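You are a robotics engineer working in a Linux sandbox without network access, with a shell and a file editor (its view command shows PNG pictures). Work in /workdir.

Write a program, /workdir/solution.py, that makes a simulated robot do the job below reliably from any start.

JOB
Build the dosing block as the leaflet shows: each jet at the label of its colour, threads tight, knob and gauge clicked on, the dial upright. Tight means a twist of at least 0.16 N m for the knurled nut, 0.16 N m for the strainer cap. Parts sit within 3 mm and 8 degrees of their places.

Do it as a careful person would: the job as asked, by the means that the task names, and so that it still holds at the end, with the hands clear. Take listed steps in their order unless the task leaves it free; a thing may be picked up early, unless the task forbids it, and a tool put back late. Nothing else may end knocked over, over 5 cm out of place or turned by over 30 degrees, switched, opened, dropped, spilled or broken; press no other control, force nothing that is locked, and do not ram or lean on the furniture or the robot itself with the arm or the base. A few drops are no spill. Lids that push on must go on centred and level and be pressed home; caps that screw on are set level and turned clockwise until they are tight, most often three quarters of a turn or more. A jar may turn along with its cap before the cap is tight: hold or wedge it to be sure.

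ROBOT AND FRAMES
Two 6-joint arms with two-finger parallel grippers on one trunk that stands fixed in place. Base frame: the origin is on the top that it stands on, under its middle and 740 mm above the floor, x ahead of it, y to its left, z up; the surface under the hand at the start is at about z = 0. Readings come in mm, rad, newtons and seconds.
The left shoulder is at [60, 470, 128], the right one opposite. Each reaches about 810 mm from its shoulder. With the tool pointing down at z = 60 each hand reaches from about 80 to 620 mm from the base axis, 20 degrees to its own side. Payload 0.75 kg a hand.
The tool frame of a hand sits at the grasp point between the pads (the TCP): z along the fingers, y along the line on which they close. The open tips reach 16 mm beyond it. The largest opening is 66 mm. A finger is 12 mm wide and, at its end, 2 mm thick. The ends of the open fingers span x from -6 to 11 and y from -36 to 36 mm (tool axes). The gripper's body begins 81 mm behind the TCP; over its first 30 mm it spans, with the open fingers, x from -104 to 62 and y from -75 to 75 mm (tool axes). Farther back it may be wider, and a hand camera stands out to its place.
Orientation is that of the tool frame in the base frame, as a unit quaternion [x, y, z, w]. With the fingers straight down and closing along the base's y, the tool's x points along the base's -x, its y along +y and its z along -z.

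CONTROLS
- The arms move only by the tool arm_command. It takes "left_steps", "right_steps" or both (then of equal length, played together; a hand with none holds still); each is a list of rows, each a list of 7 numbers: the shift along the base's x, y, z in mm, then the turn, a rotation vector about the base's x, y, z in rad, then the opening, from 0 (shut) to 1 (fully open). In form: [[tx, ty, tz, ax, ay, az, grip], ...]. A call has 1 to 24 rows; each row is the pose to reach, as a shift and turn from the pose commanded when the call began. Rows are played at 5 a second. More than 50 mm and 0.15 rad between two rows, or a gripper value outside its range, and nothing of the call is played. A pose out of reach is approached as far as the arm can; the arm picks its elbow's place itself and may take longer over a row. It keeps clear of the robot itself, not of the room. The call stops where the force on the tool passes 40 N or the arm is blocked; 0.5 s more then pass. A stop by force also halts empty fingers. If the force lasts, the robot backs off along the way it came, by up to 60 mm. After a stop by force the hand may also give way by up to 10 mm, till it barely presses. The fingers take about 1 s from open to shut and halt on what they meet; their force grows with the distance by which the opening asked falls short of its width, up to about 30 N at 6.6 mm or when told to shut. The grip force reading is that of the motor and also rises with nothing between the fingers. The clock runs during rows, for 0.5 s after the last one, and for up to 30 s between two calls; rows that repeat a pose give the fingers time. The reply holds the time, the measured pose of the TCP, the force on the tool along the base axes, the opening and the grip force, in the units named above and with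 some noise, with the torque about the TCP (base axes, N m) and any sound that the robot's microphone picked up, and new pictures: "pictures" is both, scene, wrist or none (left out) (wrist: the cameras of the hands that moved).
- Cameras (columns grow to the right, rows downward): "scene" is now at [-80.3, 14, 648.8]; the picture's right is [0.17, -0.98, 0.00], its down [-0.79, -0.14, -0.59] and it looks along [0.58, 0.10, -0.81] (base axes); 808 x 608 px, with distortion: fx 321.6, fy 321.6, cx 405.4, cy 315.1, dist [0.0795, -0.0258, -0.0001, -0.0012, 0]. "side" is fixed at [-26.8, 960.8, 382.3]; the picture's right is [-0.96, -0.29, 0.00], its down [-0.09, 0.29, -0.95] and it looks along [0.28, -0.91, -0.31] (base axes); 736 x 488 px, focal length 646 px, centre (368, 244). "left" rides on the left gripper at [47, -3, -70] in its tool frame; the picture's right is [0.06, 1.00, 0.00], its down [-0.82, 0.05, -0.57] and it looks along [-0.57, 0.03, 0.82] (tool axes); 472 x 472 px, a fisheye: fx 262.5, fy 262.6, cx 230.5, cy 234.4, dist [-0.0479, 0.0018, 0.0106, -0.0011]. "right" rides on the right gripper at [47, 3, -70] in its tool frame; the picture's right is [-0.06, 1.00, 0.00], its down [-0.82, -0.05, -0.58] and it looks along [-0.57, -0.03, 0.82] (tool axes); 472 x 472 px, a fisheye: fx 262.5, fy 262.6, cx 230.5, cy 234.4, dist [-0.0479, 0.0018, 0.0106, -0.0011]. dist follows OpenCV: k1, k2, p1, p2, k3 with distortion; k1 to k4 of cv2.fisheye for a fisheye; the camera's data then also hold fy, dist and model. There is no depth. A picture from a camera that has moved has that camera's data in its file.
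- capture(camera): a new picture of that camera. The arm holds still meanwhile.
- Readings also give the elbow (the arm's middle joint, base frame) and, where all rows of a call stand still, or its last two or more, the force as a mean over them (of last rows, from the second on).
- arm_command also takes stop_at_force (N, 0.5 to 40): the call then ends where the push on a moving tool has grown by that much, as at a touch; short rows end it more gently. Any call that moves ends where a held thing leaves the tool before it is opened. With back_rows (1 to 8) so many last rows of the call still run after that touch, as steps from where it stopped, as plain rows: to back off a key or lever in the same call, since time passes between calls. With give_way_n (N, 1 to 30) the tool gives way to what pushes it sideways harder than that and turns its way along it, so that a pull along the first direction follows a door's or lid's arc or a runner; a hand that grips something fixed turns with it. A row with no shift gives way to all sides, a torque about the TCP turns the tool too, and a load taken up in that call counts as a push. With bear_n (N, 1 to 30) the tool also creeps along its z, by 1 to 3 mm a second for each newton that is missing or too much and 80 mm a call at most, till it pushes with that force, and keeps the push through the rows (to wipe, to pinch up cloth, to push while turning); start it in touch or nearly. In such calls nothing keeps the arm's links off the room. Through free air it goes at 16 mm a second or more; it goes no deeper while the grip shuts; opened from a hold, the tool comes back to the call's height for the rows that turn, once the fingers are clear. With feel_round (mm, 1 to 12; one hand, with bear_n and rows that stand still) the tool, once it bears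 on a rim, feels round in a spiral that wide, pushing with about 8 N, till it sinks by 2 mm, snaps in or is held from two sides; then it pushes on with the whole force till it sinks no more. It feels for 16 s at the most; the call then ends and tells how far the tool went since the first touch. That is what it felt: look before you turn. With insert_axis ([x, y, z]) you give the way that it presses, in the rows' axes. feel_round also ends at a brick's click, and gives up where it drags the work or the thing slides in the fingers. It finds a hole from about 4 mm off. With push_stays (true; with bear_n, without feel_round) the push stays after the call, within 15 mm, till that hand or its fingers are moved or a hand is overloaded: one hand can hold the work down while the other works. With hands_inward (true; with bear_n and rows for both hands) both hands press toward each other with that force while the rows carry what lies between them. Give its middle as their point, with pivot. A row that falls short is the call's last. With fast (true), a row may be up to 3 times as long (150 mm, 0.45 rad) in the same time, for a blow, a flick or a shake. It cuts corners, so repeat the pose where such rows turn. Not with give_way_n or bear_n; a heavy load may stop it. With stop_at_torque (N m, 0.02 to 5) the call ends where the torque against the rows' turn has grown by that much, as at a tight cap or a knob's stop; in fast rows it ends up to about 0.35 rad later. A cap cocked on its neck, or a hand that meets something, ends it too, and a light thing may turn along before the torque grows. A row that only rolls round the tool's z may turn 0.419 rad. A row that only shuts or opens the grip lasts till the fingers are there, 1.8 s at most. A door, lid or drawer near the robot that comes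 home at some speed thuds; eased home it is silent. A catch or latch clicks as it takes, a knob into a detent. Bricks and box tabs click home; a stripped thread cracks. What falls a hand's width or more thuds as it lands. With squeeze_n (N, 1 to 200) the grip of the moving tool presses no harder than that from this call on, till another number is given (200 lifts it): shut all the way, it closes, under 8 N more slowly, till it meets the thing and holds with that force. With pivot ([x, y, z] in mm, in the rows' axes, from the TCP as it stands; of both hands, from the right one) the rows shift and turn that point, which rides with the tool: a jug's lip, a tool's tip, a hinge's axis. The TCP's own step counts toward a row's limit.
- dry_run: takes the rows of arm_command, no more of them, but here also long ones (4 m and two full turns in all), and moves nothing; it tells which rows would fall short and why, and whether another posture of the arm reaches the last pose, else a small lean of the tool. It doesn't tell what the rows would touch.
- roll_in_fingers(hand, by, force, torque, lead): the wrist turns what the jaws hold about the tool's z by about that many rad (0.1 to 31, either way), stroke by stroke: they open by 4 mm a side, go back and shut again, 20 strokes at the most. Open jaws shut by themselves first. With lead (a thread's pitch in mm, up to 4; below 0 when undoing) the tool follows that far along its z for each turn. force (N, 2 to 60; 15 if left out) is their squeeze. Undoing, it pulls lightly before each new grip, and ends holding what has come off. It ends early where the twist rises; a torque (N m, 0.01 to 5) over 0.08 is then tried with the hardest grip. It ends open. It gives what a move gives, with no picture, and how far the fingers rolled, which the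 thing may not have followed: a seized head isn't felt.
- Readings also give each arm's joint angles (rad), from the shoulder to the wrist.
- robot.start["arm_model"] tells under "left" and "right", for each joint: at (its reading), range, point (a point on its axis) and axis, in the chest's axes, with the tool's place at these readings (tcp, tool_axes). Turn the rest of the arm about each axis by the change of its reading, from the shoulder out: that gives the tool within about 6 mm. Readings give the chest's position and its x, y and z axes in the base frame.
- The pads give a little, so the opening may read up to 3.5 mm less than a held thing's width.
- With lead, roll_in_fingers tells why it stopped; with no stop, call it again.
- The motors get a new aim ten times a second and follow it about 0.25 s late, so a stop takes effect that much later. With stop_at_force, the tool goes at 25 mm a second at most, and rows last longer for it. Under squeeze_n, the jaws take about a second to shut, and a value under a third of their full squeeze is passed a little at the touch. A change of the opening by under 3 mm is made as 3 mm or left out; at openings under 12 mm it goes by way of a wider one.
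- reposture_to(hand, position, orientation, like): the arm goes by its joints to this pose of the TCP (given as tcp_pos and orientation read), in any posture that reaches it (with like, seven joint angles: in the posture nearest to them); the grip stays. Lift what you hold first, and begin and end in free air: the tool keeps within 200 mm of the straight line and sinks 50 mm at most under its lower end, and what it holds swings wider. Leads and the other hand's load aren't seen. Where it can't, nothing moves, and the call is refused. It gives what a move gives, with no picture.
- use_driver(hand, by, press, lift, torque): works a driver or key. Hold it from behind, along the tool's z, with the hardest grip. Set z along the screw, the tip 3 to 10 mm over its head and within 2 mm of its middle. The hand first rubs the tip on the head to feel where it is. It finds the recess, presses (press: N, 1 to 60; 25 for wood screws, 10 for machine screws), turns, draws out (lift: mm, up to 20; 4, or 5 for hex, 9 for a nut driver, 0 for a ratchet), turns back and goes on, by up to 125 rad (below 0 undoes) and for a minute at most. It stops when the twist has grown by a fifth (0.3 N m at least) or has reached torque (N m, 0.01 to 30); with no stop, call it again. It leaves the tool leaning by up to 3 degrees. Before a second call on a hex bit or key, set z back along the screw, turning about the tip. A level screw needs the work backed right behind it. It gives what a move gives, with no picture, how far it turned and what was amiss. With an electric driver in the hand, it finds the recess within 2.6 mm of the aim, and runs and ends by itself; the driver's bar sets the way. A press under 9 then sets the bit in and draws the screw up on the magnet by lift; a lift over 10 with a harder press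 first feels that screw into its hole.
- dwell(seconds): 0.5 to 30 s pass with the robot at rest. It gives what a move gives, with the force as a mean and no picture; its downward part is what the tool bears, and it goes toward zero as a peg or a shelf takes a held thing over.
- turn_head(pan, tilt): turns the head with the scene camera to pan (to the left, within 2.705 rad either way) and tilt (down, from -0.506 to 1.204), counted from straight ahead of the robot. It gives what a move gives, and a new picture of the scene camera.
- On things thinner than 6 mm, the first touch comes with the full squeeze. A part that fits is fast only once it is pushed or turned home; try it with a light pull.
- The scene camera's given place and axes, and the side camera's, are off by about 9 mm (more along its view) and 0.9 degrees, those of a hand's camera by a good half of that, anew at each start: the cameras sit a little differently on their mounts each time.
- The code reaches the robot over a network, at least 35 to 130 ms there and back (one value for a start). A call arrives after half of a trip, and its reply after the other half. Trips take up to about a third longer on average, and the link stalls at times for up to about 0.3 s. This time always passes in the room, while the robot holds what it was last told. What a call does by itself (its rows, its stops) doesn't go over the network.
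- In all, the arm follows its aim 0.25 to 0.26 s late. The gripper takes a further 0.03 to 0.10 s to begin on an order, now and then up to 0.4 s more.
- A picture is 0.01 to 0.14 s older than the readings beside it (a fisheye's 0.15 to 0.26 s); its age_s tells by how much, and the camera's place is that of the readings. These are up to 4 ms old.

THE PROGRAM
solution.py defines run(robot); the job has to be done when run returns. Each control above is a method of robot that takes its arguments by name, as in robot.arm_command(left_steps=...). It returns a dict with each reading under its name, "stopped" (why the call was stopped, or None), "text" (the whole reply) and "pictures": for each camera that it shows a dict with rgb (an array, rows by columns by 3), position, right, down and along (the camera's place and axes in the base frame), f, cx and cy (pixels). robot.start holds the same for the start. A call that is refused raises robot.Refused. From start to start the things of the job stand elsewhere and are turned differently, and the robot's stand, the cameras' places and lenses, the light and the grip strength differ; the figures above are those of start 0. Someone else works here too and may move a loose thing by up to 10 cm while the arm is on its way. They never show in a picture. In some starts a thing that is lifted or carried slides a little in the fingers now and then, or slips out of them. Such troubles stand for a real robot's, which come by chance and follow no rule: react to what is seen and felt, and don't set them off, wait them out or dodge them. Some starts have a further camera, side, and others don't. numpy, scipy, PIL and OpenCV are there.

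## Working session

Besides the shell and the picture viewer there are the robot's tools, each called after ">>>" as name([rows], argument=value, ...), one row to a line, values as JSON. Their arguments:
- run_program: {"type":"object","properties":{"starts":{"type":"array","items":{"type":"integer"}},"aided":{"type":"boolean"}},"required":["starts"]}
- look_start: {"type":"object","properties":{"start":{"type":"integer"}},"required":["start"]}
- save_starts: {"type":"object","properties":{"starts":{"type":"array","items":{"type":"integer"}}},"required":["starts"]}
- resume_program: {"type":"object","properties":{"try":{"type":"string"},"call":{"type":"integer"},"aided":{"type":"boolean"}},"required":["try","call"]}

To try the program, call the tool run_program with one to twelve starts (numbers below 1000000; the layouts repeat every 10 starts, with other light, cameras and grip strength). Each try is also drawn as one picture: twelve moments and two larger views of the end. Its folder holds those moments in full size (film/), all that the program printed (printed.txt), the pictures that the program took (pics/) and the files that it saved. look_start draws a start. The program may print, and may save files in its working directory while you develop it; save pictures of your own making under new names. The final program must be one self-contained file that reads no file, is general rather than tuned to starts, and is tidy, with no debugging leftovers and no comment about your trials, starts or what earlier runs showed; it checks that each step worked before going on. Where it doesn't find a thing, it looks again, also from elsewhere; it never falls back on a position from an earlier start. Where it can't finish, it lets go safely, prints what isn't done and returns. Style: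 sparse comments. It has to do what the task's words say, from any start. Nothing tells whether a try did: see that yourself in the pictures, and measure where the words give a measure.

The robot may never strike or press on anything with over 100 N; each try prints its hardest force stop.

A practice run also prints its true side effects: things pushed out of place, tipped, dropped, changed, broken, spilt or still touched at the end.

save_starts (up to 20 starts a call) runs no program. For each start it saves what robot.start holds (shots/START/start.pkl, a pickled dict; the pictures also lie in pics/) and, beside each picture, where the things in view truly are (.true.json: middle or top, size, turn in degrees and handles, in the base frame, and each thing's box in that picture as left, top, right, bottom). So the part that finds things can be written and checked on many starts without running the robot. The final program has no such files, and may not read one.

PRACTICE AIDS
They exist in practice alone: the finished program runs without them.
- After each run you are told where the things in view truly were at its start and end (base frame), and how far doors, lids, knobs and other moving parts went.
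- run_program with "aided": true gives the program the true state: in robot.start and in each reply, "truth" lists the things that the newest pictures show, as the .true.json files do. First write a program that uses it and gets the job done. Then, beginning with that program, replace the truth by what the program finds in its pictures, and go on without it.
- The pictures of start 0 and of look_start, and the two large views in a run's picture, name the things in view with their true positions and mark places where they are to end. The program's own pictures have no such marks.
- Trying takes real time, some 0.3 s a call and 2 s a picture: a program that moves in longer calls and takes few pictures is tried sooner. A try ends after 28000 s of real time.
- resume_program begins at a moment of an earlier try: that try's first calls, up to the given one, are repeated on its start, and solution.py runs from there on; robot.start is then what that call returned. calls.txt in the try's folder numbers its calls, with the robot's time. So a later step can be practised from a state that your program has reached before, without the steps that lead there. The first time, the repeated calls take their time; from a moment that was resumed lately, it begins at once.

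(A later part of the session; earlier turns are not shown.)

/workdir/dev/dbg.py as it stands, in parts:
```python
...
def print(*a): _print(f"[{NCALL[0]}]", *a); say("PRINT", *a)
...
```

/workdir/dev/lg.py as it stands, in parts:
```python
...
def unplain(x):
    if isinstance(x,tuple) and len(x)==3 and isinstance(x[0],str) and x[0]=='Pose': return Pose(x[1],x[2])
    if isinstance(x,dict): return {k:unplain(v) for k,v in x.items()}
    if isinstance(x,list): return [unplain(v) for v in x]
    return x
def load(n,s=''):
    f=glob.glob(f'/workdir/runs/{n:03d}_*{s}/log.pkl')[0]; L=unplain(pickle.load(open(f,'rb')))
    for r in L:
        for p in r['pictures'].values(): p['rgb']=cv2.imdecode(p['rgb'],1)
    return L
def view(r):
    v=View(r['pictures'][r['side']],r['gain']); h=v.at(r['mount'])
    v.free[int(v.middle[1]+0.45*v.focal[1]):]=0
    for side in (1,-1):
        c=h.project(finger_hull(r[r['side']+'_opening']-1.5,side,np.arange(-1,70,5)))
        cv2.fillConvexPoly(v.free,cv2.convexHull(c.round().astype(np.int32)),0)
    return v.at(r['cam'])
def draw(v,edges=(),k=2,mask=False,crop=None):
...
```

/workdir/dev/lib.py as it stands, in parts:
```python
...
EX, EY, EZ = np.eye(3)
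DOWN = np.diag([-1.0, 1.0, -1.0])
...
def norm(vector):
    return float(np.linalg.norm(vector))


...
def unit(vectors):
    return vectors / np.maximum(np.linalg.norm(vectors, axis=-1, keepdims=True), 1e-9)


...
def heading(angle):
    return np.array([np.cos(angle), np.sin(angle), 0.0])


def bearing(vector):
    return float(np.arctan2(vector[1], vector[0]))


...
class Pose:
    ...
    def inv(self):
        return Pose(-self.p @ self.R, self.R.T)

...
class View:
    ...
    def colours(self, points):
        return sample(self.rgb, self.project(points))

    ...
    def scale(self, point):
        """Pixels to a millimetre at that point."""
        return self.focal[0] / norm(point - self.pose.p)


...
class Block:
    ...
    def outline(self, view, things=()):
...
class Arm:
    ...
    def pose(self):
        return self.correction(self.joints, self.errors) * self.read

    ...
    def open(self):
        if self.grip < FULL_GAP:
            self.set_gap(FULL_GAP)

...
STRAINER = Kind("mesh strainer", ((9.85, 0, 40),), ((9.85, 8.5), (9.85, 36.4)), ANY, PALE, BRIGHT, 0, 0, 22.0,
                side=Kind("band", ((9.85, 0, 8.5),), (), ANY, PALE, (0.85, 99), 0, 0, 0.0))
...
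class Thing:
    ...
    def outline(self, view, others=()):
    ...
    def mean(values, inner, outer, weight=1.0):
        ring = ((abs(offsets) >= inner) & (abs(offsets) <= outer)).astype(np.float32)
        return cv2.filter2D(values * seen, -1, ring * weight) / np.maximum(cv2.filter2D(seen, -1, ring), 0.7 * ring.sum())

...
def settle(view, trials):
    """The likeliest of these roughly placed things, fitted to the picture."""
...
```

View /tmp/a.png

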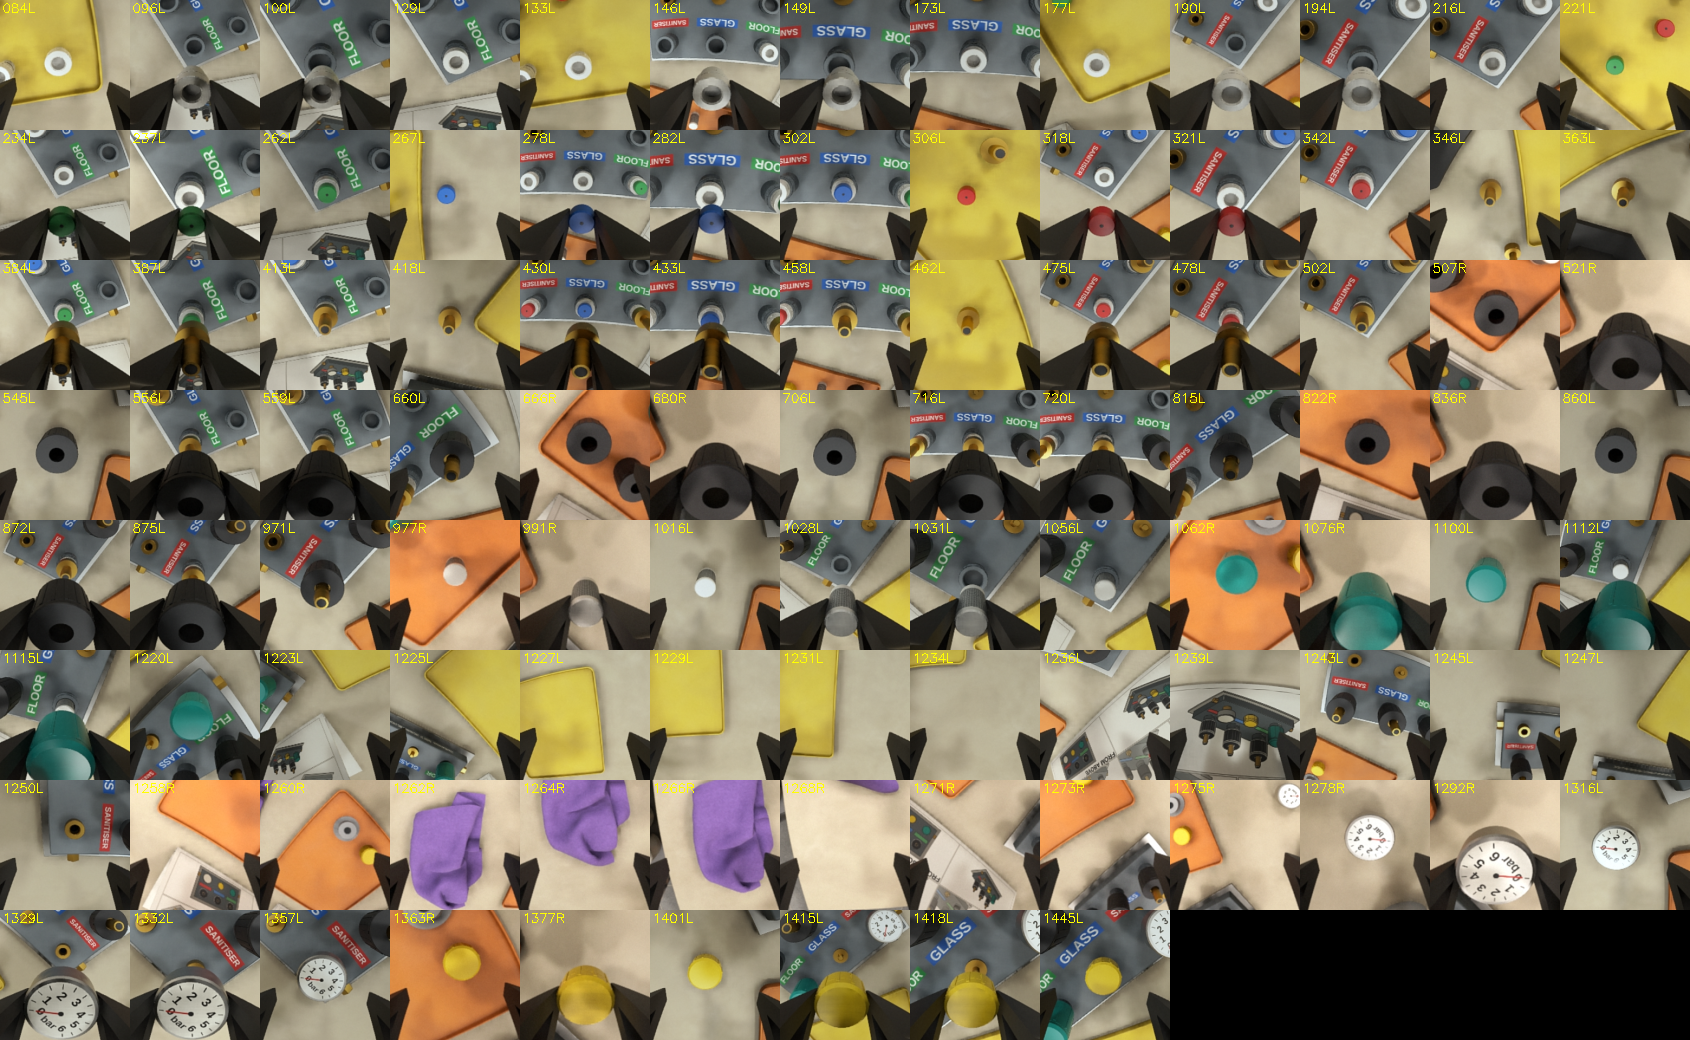

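View /tmp/b.png

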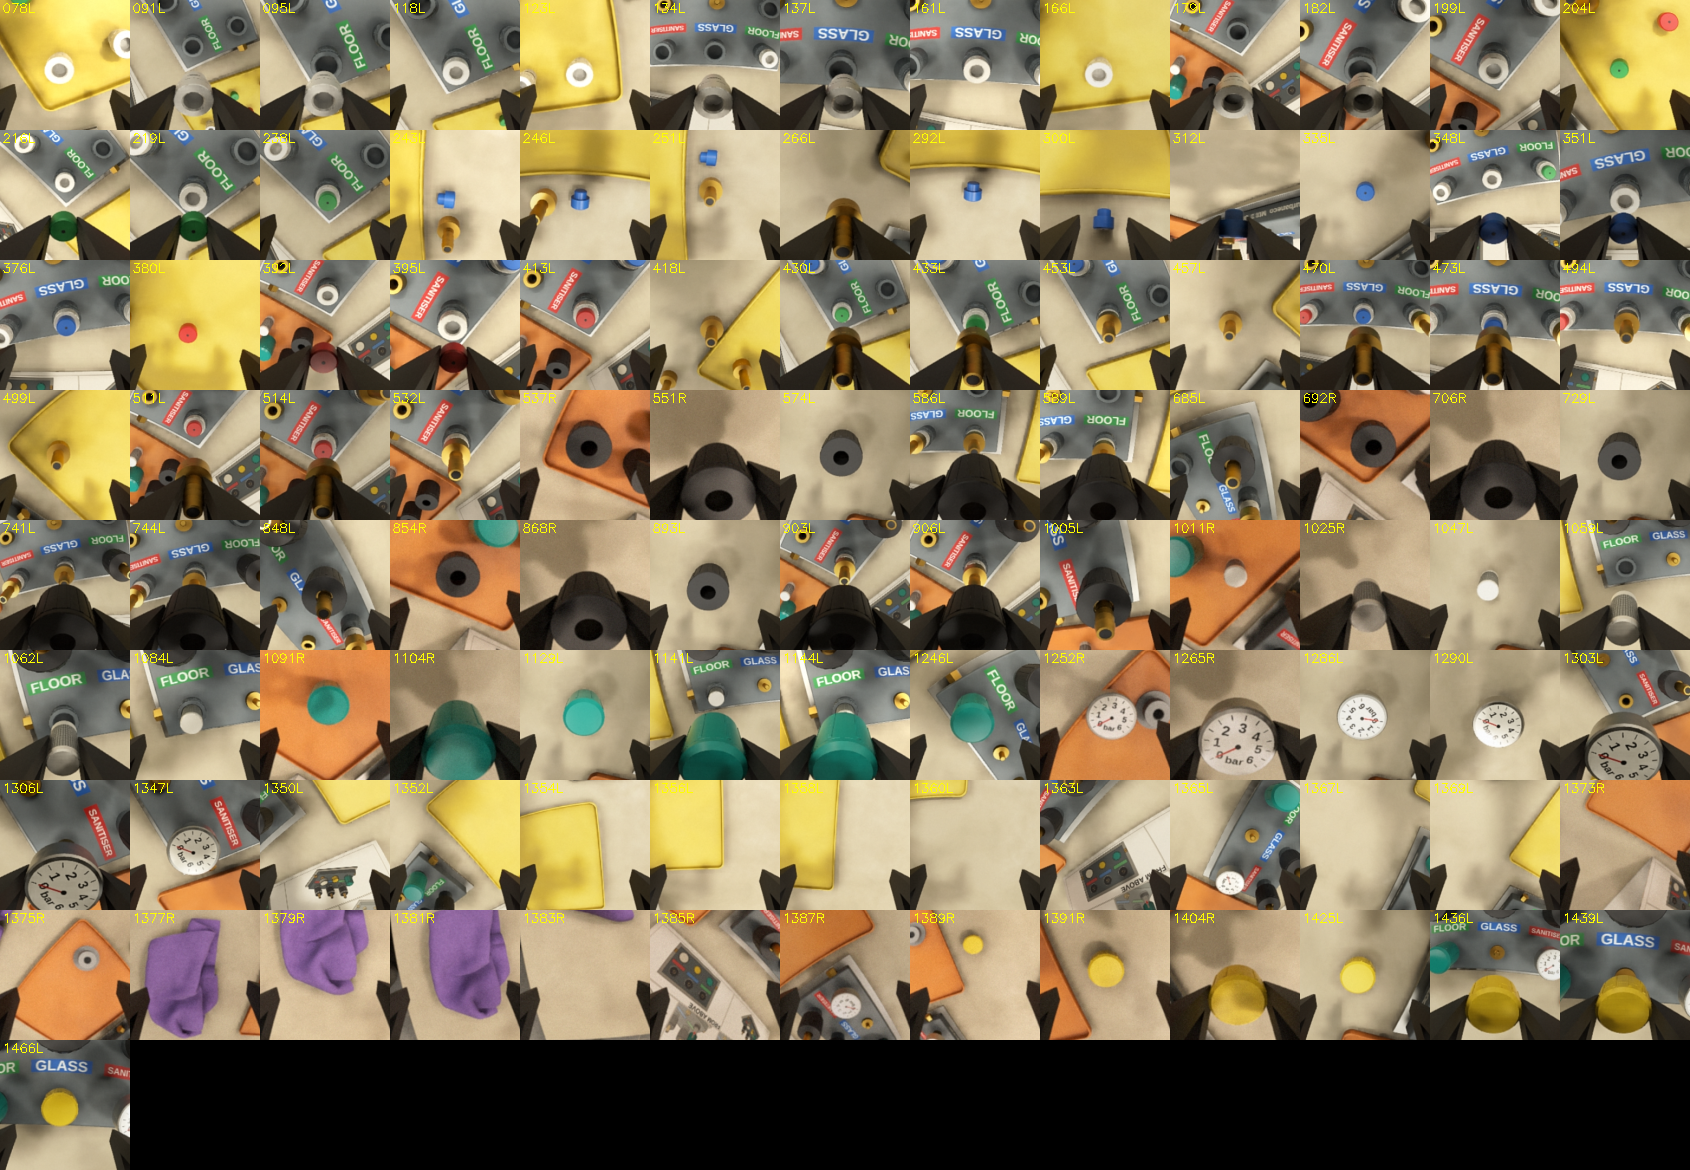

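```bash
cd /workdir/dev; export OMP_NUM_THREADS=1 OPENBLAS_NUM_THREADS=1; cat > s4.py <<'E'
from lg import *
import lib; lib.VERBOSE=False
R=unplain(pickle.load(open('/tmp/str.pkl','rb')))
flip=Pose([0,0,40],DOWN)
def measure(t,v):
    eye=t.pose.inv()(v.pose.p); out=[]
    for z in (2,6,12,28,34,38):
        pts=t.pose([9.85*heading(bearing(eye)+a)+z*EZ for a in np.linspace(-0.5,0.5,7)])
        out.append(np.median(v.colours(pts).sum(1)))
    d=unit(eye-20*EZ)
    return np.array(out), v.scale(t.middle)*norm(d[:2])
rows=[]
seen=set()
for i,r in enumerate(R):
    for p in r['pictures'].values():
        if p['rgb'].ndim<3: p['rgb']=cv2.imdecode(p['rgb'],1)
    v=view(r); pose=r['things'][0][1]; gap=r[r['side']+'_opening']; t=Thing(STRAINER,pose)
    m,res=measure(t,v)
    cls='held' if gap<22 else 'lying' if 0.2<pose.tilt<2.9 else 'fitted' if 25<pose.p[2] and pose.tilt<0.2 else 'stand'
    rows.append((cls,np.log(m[1]/m[4]),res,r['run'],r['n'],m,i))
for c in ('held','lying','stand','fitted'):
    X=sorted([x for x in rows if x[0]==c],key=lambda x:x[1]); print(c,len(X),'ratio pct',np.percentile([x[1] for x in X],[0,10,50,90,100]),'res',np.percentile([x[2] for x in X],[0,10,50,90,100]))
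    if c in('held','lying'):
        for x in X[:14]: print('  ',x[3],x[4],'%.2f res %.2f'%x[1:3],x[5].round(),x[6])
E
timeout 500 python s4.py
```

```text
held 97 ratio pct [-1.19 -0.05  0.52  0.73  1.27] res [0.58 0.91 1.11 1.54 2.99]
   034_start62 107 -1.19 res 2.63 [117. 110.  73. 303. 361. 576.] 87
   034_start68 845 -0.62 res 2.70 [268. 283. 268. 452. 528. 699.] 125
   035_start61 819 -0.54 res 1.24 [270. 237. 240. 237. 406. 416.] 192
   034_start62 159 -0.37 res 2.92 [495. 283. 161. 190. 407. 505.] 89
   034_start69 521 -0.23 res 2.91 [299. 156. 122. 104. 197. 151.] 173
   034_start69 570 -0.13 res 0.77 [299. 311. 239. 331. 355. 352.] 178
   033_start62 979 -0.11 res 0.91 [237. 195. 205. 213. 217. 227.] 30
   033_start60 905 -0.10 res 0.97 [264. 215. 215. 228. 238. 236.] 20
   035_start66 194 -0.10 res 0.95 [336. 268. 262. 277. 295. 304.] 233
   033_start64 900 -0.05 res 0.97 [246. 188. 187. 194. 199. 206.] 40
   034_start62 280 -0.04 res 0.94 [345. 280. 297. 294. 293. 298.] 99
   034_start61 140 -0.03 res 1.08 [288. 227. 223. 233. 233. 224.] 82
   035_start61 435 -0.02 res 0.99 [279. 238. 235. 246. 243. 257.] 186
   035_start62 322 -0.01 res 0.90 [365. 291. 293. 291. 293. 283.] 202
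lying 52 ratio pct [-0.56 -0.21  0.5   0.93  1.16] res [0.19 1.07 1.63 2.02 2.21]
   034_start69 496 -0.56 res 1.72 [682. 402. 429. 455. 702. 696.] 170
   034_start69 453 -0.46 res 1.73 [616. 346. 379. 302. 551. 565.] 169
   034_start69 502 -0.38 res 1.71 [731. 437. 457. 372. 641. 645.] 171
   034_start69 414 -0.28 res 1.68 [645. 404. 378. 263. 536. 539.] 168
   034_start69 507 -0.26 res 2.21 [546. 341. 308. 254. 443. 433.] 172
   034_start68 873 -0.23 res 1.34 [439. 374. 321. 303. 470. 337.] 127
   035_start66 142 0.00 res 0.19 [243. 268. 302. 309. 268. 216.] 229
   034_start68 831 0.04 res 2.02 [458. 446. 273. 377. 430. 626.] 124
   035_start66 148 0.09 res 0.28 [377. 417. 454. 438. 382. 318.] 230
   034_start62 138 0.19 res 1.71 [594. 631. 417. 525. 520. 749.] 88
   034_start62 202 0.20 res 1.63 [406. 419. 226. 338. 344. 563.] 92
   034_start68 867 0.28 res 1.58 [574. 558. 318. 420. 423. 624.] 126
   034_start68 825 0.31 res 1.63 [660. 660. 438. 479. 483. 690.] 123
   034_start63 761 0.33 res 1.11 [541. 559. 342. 376. 401. 586.] 103
stand 88 ratio pct [-0.42 -0.22 -0.13  0.27  0.63] res [0.2  0.39 0.46 0.58 1.05]
fitted 14 ratio pct [-0.63 -0.56 -0.4  -0.21 -0.12] res [0.42 0.43 0.51 0.59 0.76]
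```

```bash
cd /workdir/dev; export OMP_NUM_THREADS=1 OPENBLAS_NUM_THREADS=1; cat > s5.py <<'E'
from lg import *
import lib; lib.VERBOSE=False
R=unplain(pickle.load(open('/tmp/str.pkl','rb')))
flip=Pose([0,0,40],DOWN); ims=[]
for i,r in enumerate(R):
    pose=r['things'][0][1]; gap=r[r['side']+'_opening']
    if gap<50 or not 0.2<pose.tilt<2.9: continue
    for p in r['pictures'].values():
        if p['rgb'].ndim<3: p['rgb']=cv2.imdecode(p['rgb'],1)
    v=view(r)
    a,b=[settle(v,[Thing(STRAINER,q)])[0] for q in (pose,pose*flip)]
    w=max(a,b,key=lambda t:t.score)
    im=cv2.resize(draw(v,[w.pose([[0,0,-6],[0,0,-7],[0,0,-8]])],k=3,crop=(w.middle,52)),(190,190)); cv2.putText(im,f"{i} {a.score:.2f} {b.score:.2f}",(5,15),0,.5,(255,255,0) if w is a else (255,0,0),1); ims.append(im)
while len(ims)%8: ims.append(ims[0]*0)
cv2.imwrite('/tmp/a.png',np.vstack([np.hstack(ims[i:i+8]) for i in range(0,len(ims),8)])[...,::-1])
E
timeout 500 python s5.py
```

```text
(no output)
```

View /tmp/a.png

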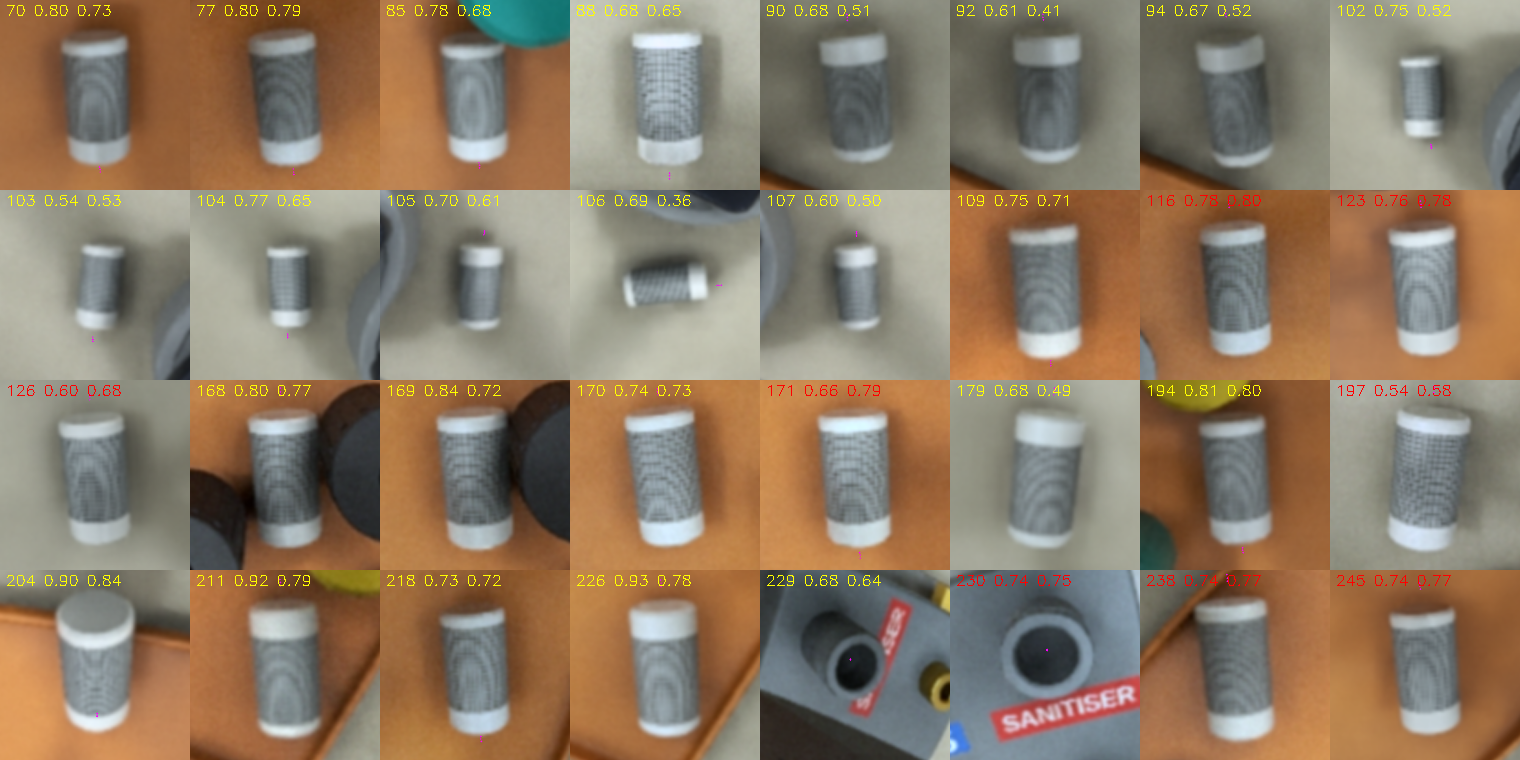

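```bash
cd /workdir/dev; export OMP_NUM_THREADS=1 OPENBLAS_NUM_THREADS=1; cat > s6.py <<'E'
from lg import *
import lib; lib.VERBOSE=False
R=unplain(pickle.load(open('/tmp/str.pkl','rb')))
flip=Pose([0,0,40],DOWN)
def prof(t,v,zs):
    eye=t.pose.inv()(v.pose.p)
    return np.array([np.mean(v.colours(t.pose([9.85*heading(bearing(eye)+a)+z*EZ for a in np.linspace(-0.6,0.6,9)])).min(1)) for z in zs])
for i,r in enumerate(R):
    pose=r['things'][0][1]; gap=r[r['side']+'_opening']
    if gap<22 or not 0.2<pose.tilt<2.9 or i in (229,230): continue
    for p in r['pictures'].values():
        if p['rgb'].ndim<3: p['rgb']=cv2.imdecode(p['rgb'],1)
    v=view(r); o=[]
    for q in (pose,pose*flip):
        t=settle(v,[Thing(STRAINER,q)])[0]
        m=np.log(prof(t,v,[2,6,12,28,34,38]))
        o.append('%.2f r%5.2f (%5.2f %5.2f)'%(t.score,m[1]-m[4], m[1]-m[2], m[4]-m[3]))
    print(i,'L' if gap<50 else 'H',*o,sep=' | ')
E
timeout 500 python s6.py
```

```text
70 | H | 0.80 r 0.41 ( 0.54  0.01) | 0.73 r-0.41 (-0.00  0.53)
71 | L | 0.90 r 1.06 ( 0.58 -0.27) | 0.75 r-1.05 (-0.27  0.57)
77 | H | 0.80 r 0.77 ( 0.57 -0.06) | 0.79 r-0.76 (-0.05  0.57)
78 | L | 0.92 r 0.89 ( 0.54  0.04) | 0.76 r-0.88 ( 0.04  0.54)
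85 | H | 0.78 r 0.51 ( 0.41 -0.04) | 0.68 r-0.51 (-0.04  0.41)
86 | L | 0.90 r 0.69 ( 0.48 -0.10) | 0.81 r-0.71 (-0.10  0.50)
88 | H | 0.68 r 0.20 ( 0.44  0.03) | 0.65 r-0.22 ( 0.00  0.43)
90 | H | 0.68 r 0.52 ( 0.67  0.12) | 0.51 r-0.52 ( 0.12  0.66)
91 | L | 0.62 r 1.14 ( 0.49 -0.12) | 0.58 r-1.16 (-0.21  0.29)
92 | H | 0.61 r 0.31 ( 0.63  0.03) | 0.41 r-0.31 ( 0.04  0.63)
93 | L | 0.62 r 1.12 ( 0.47 -0.27) | 0.45 r-1.10 (-0.32  0.44)
94 | H | 0.67 r 0.38 ( 0.46  0.11) | 0.52 r-0.38 ( 0.11  0.46)
95 | L | 0.61 r 1.06 ( 0.45 -0.14) | 0.54 r-1.06 (-0.15  0.45)
102 | H | 0.75 r 0.45 ( 0.43  0.01) | 0.52 r-0.46 (-0.00  0.39)
103 | H | 0.54 r 0.43 ( 0.46  0.05) | 0.53 r-0.43 ( 0.04  0.41)
104 | H | 0.77 r 0.46 ( 0.43  0.03) | 0.65 r-0.50 ( 0.03  0.44)
105 | H | 0.70 r 0.60 ( 0.48 -0.01) | 0.61 r-0.62 (-0.02  0.49)
106 | H | 0.69 r 0.59 ( 0.48  0.01) | 0.36 r-0.46 ( 0.03  0.38)
107 | H | 0.60 r 0.54 ( 0.45  0.00) | 0.50 r-0.52 ( 0.01  0.45)
109 | H | 0.75 r 0.69 ( 0.50 -0.05) | 0.71 r-0.68 (-0.03  0.50)
110 | L | 0.83 r 0.90 ( 0.62 -0.09) | 0.67 r-0.89 (-0.09  0.61)
116 | H | 0.78 r 0.62 ( 0.51  0.02) | 0.80 r-0.62 ( 0.02  0.51)
117 | L | 0.93 r 0.76 ( 0.52  0.03) | 0.78 r-0.75 ( 0.03  0.52)
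123 | H | 0.76 r 0.33 ( 0.44  0.04) | 0.78 r-0.32 ( 0.04  0.43)
124 | L | 0.87 r 0.12 ( 0.53  0.09) | 0.73 r-0.15 ( 0.06  0.57)
126 | H | 0.60 r 0.35 ( 0.59  0.00) | 0.68 r-0.35 ( 0.00  0.59)
127 | L | 0.79 r 0.78 ( 0.50  0.02) | 0.37 r 0.14 ( 0.39  0.15)
168 | H | 0.80 r-0.29 ( 0.10  0.67) | 0.77 r 0.30 ( 0.67  0.10)
169 | H | 0.84 r-0.45 (-0.01  0.63) | 0.72 r 0.41 ( 0.62  0.05)
170 | H | 0.74 r-0.45 (-0.01  0.39) | 0.73 r 0.48 ( 0.39 -0.04)
171 | H | 0.66 r-0.31 ( 0.01  0.52) | 0.79 r 0.34 ( 0.52  0.01)
172 | L | 0.79 r-0.32 ( 0.12  0.54) | 0.92 r 0.30 ( 0.53  0.12)
179 | H | 0.68 r 0.48 ( 0.48  0.00) | 0.49 r-0.48 (-0.00  0.47)
180 | L | 0.64 r 1.01 ( 0.48  0.01) | 0.61 r-1.01 ( 0.02  0.48)
194 | H | 0.81 r 0.53 ( 0.53 -0.07) | 0.80 r-0.53 (-0.07  0.53)
195 | L | 0.74 r 0.47 ( 0.52 -0.02) | 0.70 r-0.43 (-0.02  0.50)
197 | H | 0.54 r 0.50 ( 0.52  0.04) | 0.58 r-0.50 ( 0.03  0.52)
198 | L | 0.72 r 0.72 ( 0.55 -0.00) | 0.72 r-0.66 (-0.00  0.51)
204 | H | 0.90 r 0.51 ( 0.47 -0.02) | 0.84 r-0.51 (-0.02  0.47)
205 | L | 0.86 r 0.42 ( 0.42 -0.03) | 0.76 r-0.43 (-0.03  0.43)
211 | H | 0.92 r 0.42 ( 0.43 -0.01) | 0.79 r-0.42 (-0.01  0.43)
212 | L | 0.92 r 0.95 ( 0.63 -0.08) | 0.77 r-0.98 (-0.09  0.64)
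218 | H | 0.73 r 0.54 ( 0.42 -0.01) | 0.72 r-0.53 (-0.01  0.42)
219 | L | 0.84 r 0.75 ( 0.48 -0.09) | 0.73 r-0.74 (-0.09  0.47)
226 | H | 0.93 r 0.40 ( 0.40 -0.02) | 0.78 r-0.40 (-0.02  0.40)
227 | L | 0.79 r 0.77 ( 0.43 -0.05) | 0.71 r-0.82 (-0.07  0.48)
238 | H | 0.74 r 0.71 ( 0.58  0.00) | 0.77 r-0.71 ( 0.00  0.58)
239 | L | 0.85 r 0.77 ( 0.45  0.01) | 0.75 r-0.76 ( 0.02  0.45)
245 | H | 0.74 r 0.54 ( 0.42  0.04) | 0.77 r-0.54 ( 0.04  0.42)
246 | L | 0.91 r 0.76 ( 0.45  0.01) | 0.68 r-0.63 ( 0.10  0.42)
```

```bash
cd /workdir/dev; export OMP_NUM_THREADS=1 OPENBLAS_NUM_THREADS=1; cat > s7.py <<'E'
from lg import *
import lib; lib.VERBOSE=False
R=unplain(pickle.load(open('/tmp/str.pkl','rb')))
def prof(t,v,zs):
    eye=t.pose.inv()(v.pose.p)
    return np.array([np.mean(v.colours(t.pose([9.85*heading(bearing(eye)+a)+z*EZ for a in np.linspace(-0.6,0.6,9)])).min(1)) for z in zs])
rows=[]; ims=[]
for i,r in enumerate(R):
    pose=r['things'][0][1]; gap=r[r['side']+'_opening']
    if gap>=22: continue
    for p in r['pictures'].values():
        if p['rgb'].ndim<3: p['rgb']=cv2.imdecode(p['rgb'],1)
    v=view(r); t=Thing(STRAINER,pose); m=np.log(prof(t,v,[6,12,28,33.5]))
    eye=unit(t.pose.inv()(v.pose.p)-20*EZ)
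    rows.append((m[0]-m[1]-m[3]+m[2],m[0]-m[1],m[3]-m[2],abs(eye[2]),i,r['run'],r['n'],v,t))
rows.sort(key=lambda x:x[0])
print(np.percentile([x[0] for x in rows],[0,5,10,25,50,75,100]))
for x in rows[:16]:
    print('%.2f (%.2f %.2f) cos %.2f'%x[:4],*x[4:7]); v,t=x[7:]
    im=cv2.resize(draw(v,[t.outline(v)],k=2,crop=(t.middle,80)),(200,200),interpolation=cv2.INTER_AREA); cv2.putText(im,f"{x[4]} {x[0]:.2f}",(5,15),0,.5,(255,255,0),1); ims.append(im)
cv2.imwrite('/tmp/a.png',np.vstack([np.hstack(ims[i:i+8]) for i in range(0,len(ims),8)])[...,::-1])
E
timeout 500 python s7.py
```

```text
[-0.49 -0.03 -0.    0.04  0.52  0.57  1.12]
-0.49 (-0.01 0.48) cos 0.90 192 035_start61 819
-0.24 (0.28 0.52) cos 0.21 173 034_start69 521
-0.08 (0.12 0.19) cos 0.03 125 034_start68 845
-0.05 (-0.03 0.02) cos 0.94 20 033_start60 905
-0.04 (-0.03 0.01) cos 0.93 30 033_start62 979
-0.03 (-0.01 0.02) cos 0.94 233 035_start66 194
-0.02 (-0.02 -0.00) cos 0.93 186 035_start61 435
-0.01 (-0.01 0.00) cos 0.93 40 033_start64 900
-0.01 (0.04 0.05) cos 0.95 206 035_start63 472
-0.01 (-0.03 -0.03) cos 0.93 130 034_start68 924
-0.00 (-0.03 -0.02) cos 0.93 158 034_start68 1381
-0.00 (-0.01 -0.01) cos 0.93 82 034_start61 140
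-0.00 (-0.01 -0.01) cos 0.93 146 034_start68 1179
0.00 (-0.03 -0.03) cos 0.93 140 034_start68 1081
0.01 (-0.00 -0.02) cos 0.94 15 029_start49 919
0.01 (-0.01 -0.03) cos 0.94 100 034_start62 285
```

View /tmp/a.png

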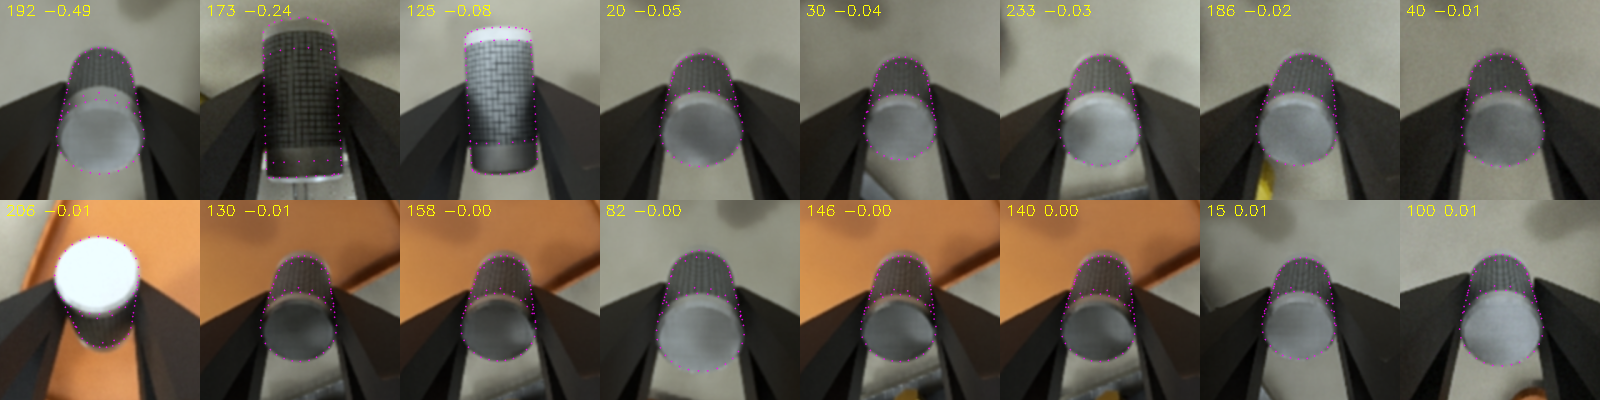

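```bash
cd /workdir/dev; awk '$1>=1072 && $1<=1090 {printf "%s:%s:%s ", $1,$2,substr($4,1,3)}' ../runs/036_start175/calls.txt; grep -n "mesh" ../runs/035_start61/say.txt | tail -22 | cut -c1-150; cat xs.py; cat > ../solution.py <<'E'
def run(robot):
    print(robot.start["text"][:900])
    for i in range(3):
        r = robot.arm_command(left_steps=[[0, 0, -3, 0, 0, 0, 0]])
        print(r["text"][:700])
    print(robot.dry_run(left_steps=[[0, 0, -10, 0, 0, 0, 0]])["text"][:600])
E
```

```text
1072:1559.8:arm 1073:1560.6:arm 1074:1561.5:arm 1075:1562.3:arm 1076:1563.2:arm 1077:1564.0:arm 1078:1564.9:arm 1079:1565.8:arm 1080:1566.6:arm 1081:1567.5:arm 1082:1568.3:arm 1083:1569.2:arm 1084:1570.0:arm 1085:1570.9:arm 1086:1571.8:arm 1087:1572.6:arm 1088:1573.5:arm 1089:1574.3:arm 1090:1575.2:arm 41:[51]  observed [('knurled nut', 400, -246, 27, 0.98, 0.0), ('knurled nut', 401, -178, 25, 0.98, 0.0), ('knurled nut', 401, -110, 24, 0.97, 0.0), ('
42:[53]  observed [('gauge', 181, -288, 15, 0.94, 0.0), ('strainer cap', 337, -185, 25, 0.92, 0.0), ('knurled nut', 405, -180, 21, 0.91, 0.0), ('knurl
45:[57] loose [('hose tail', 221, 314, 4), ('hose tail', 234, 400, 4), ('red jet', 278, 377, 2), ('green jet', 326, 287, 1), ('blue jet', 302, 437, 3)
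132:[413]  observed [('knurled nut', 402, -249, 23, 0.95, 0.0), ('knurled nut', 402, -181, 23, 0.89, 0.0), ('knurled nut', 403, -112, 23, 0.89, 0.0), 
133:[416]  observed [('knurled nut', 404, -114, 22, 0.9, 0.0), ('knurled nut', 402, -182, 24, 0.86, 0.0), ('mesh strainer', 326, -121, 25, 0.72, 0.0),
135:[417] in the way mesh strainer
136:[422]  observed [('knurled nut', 400, -181, 25, 0.85, 0.0), ('mesh strainer', 326, -120, 26, 0.76, 0.0)]
137:[423] seen mesh strainer [ 326.09 -118.68    6.83] 3.65 0.9 -0.05
209:[739]  observed [('flow knob', 205, 9, 12, 0.9, 0.0), ('mesh strainer', 137, -56, 20, 0.7, 0.0)]
210:[740] seen mesh strainer [137.06 -57.54   0.61] 3.39 0.82 0.0
212:[748] PRINT DROP mesh strainer [135. -59. 109.]
215:[760]  observed [('knurled nut', 135, 39, 17, 0.94, 0.0), ('hose tail', 110, 111, 22, 0.83, 0.0), ('flow knob', 210, 6, 10, 0.83, 0.0), ('mesh str
216:[762]  observed [('mesh strainer', 33, -118, 21, 0.82, 0.0)]
217:[763] seen mesh strainer [  33.29 -119.18    1.3 ] 2.58 0.93 0.03
223:[804]  observed [('knurled nut', 131, 43, 19, 0.88, 0.0), ('mesh strainer', 138, -54, 21, 0.67, 0.0)]
224:[805] seen mesh strainer [138.64 -54.11   2.23] 3.19 0.58 0.03
227:[814] PRINT RECOVERED mesh 66
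SAVE=True
LOUD=1
```

>>> resume_program(try="036_start175", call=1120)

```text
start 175: the program ran to its end; ended at 1604 s after 4 calls; force stops 0; side effects: dose strainer is still touched; picture: runs/037_start175/film.png
truly, at the start (base frame, mm): dosing block middle [331.0, 98.0, 30.0], turned -173.0 degrees; check valve middle [404.0, 466.0, 17.0], turned -90.0 degrees; green jet middle [328.0, 343.0, 13.0], turned -90.0 degrees; hose tail middle [254.0, 482.0, 26.0], turned 21.0 degrees; check valve middle [404.0, 404.0, 17.0], turned -91.0 degrees; blue jet middle [330.0, 486.0, 13.0], turned -172.0 degrees; hose tail middle [165.0, 349.0, 22.0], turned 52.0 degrees; check valve middle [403.0, 342.0, 17.0], turned -91.0 degrees; red jet middle [292.0, 398.0, 13.0], turned 37.0 degrees; hose tail middle [248.0, 400.0, 26.0], turned -24.0 degrees; mesh strainer middle [330.0, -65.0, 24.0], turned -90.0 degrees; knurled nut middle [405.0, -57.0, 23.0], turned -90.0 degrees; knurled nut middle [405.0, -125.0, 23.0], turned -90.0 degrees; knurled nut middle [405.0, -193.0, 23.0], turned -90.0 degrees; strainer cap middle [289.0, -262.0, 22.0], turned 105.0 degrees; flow knob middle [175.0, -97.0, 11.0], turned 57.0 degrees
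truly, at the end (base frame, mm): dosing block middle [331.0, 98.0, 30.0], turned -173.0 degrees; check valve middle [335.0, 63.0, 59.0], turned -169.0 degrees; green jet middle [409.0, 71.0, 74.0], turned -98.0 degrees; hose tail middle [335.0, 63.0, 94.0], turned -77.0 degrees; check valve middle [410.0, 71.0, 59.0], turned -113.0 degrees; blue jet middle [335.0, 63.0, 74.0], turned -91.0 degrees; hose tail middle [409.0, 71.0, 94.0], turned -98.0 degrees; check valve middle [261.0, 53.0, 59.0], turned 153.0 degrees; red jet middle [261.0, 54.0, 74.0], turned -76.0 degrees; hose tail middle [261.0, 53.0, 94.0], turned -122.0 degrees; mesh strainer middle [102.0, 160.0, 24.0], turned 150.0 degrees; knurled nut middle [261.0, 53.0, 71.0], turned -117.0 degrees; knurled nut middle [335.0, 63.0, 71.0], turned -45.0 degrees; knurled nut middle [410.0, 72.0, 71.0], turned 8.0 degrees; strainer cap middle [289.0, -262.0, 22.0], turned 105.0 degrees; flow knob middle [175.0, -97.0, 11.0], turned 57.0 degrees
tool's z of: [0.0, -0.175]
chest position: [0.0, -0.1, 128.0]
chest axes: [[1.0, 0.0, 0.0], [0.0, 1.0, 0.0], [0.0, 0.0, 1.0]]
head pan, tilt: [0.269, 0.885]
time_s: 1601.7
left_tcp_pos: [106.0, 160.5, 31.6]
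left_orientation: [-0.432, 0.785, 0.223, 0.384]
left_ft_force: [-0.1, 0.6, -0.7]
left_wrist_torque: [0.04, 0.02, -0.01]
left_opening: 18.4
left_grip_force: 27.0
left_joint angles: [1.651, 0.59, 0.0, 1.674, -0.367, 1.733, 2.763]
left_elbow: [43.0, 254.2, 344.0]
left hand out of reach, approached as far as the arm can: row 1 (row 1: the arm would meet the robot's body; short by 3.0 mm and 0.0 rad)
right_tcp_pos: [317.1, -475.2, 252.8]
right_orientation: [-0.034, 0.999, 0.003, -0.007]
right_ft_force: [-0.1, -0.8, -0.1]
right_wrist_torque: [0.02, -0.01, -0.02]
right_opening: 44.4
right_grip_force: 0.1
right_joint angles: [-0.026, -0.325, 0.0, 1.8
time_s: 1602.5
left_tcp_pos: [106.0, 160.5, 31.6]
left_orientation: [-0.432, 0.785, 0.223, 0.384]
left_ft_force: [0.4, 0.6, 1.3]
left_wrist_torque: [0.05, 0.02, -0.01]
left_opening: 18.4
left_grip_force: 26.5
left_joint angles: [1.651, 0.59, 0.0, 1.674, -0.367, 1.733, 2.763]
left_elbow: [42.0, 254.0, 343.9]
right_tcp_pos: [317.1, -475.2, 252.8]
right_orientation: [-0.034, 0.999, 0.003, -0.007]
right_ft_force: [-0.6, 0.6, 0.8]
right_wrist_torque: [-0.01, -0.02, 0.0]
right_opening: 44.4
right_grip_force: 0.1
right_joint angles: [-0.026, -0.325, 0.0, 1.826, 0.005, 1.656, -0.094]
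right_elbow: [21.1, -468.8, 430.9]
left joints allow a turn about the tool's z of: [0.0, -0.175]
chest position: [0.0
time_s: 1603.4
left_tcp_pos: [106.0, 160.5, 31.6]
left_orientation: [-0.432, 0.785, 0.223, 0.384]
left_ft_force: [-0.5, 0.7, 0.8]
left_wrist_torque: [0.04, 0.04, 0.03]
left_opening: 18.4
left_grip_force: 27.1
left_joint angles: [1.651, 0.59, 0.0, 1.674, -0.367, 1.733, 2.763]
left_elbow: [42.0, 254.0, 343.9]
left hand out of reach, approached as far as the arm can: row 1 (row 1: the arm would meet the robot's body; short by 3.0 mm and 0.0 rad)
right_tcp_pos: [317.1, -475.2, 252.8]
right_orientation: [-0.034, 0.999, 0.003, -0.007]
right_ft_force: [0.3, -0.6, -0.2]
right_wrist_torque: [-0.02, -0.02, -0.04]
right_opening: 44.4
right_grip_force: 0.1
right_joint angles: [-0.026, -0.325, 0.0, 1.826
left hand would fall short: row 1 (row 1: the arm would meet the robot's body; short by 10.0 mm and 0.0 rad; no clear posture reaches the last pose from here; it does with the tool turned by [-0.087, -0.14, -0.209] rad about the base axes)
```

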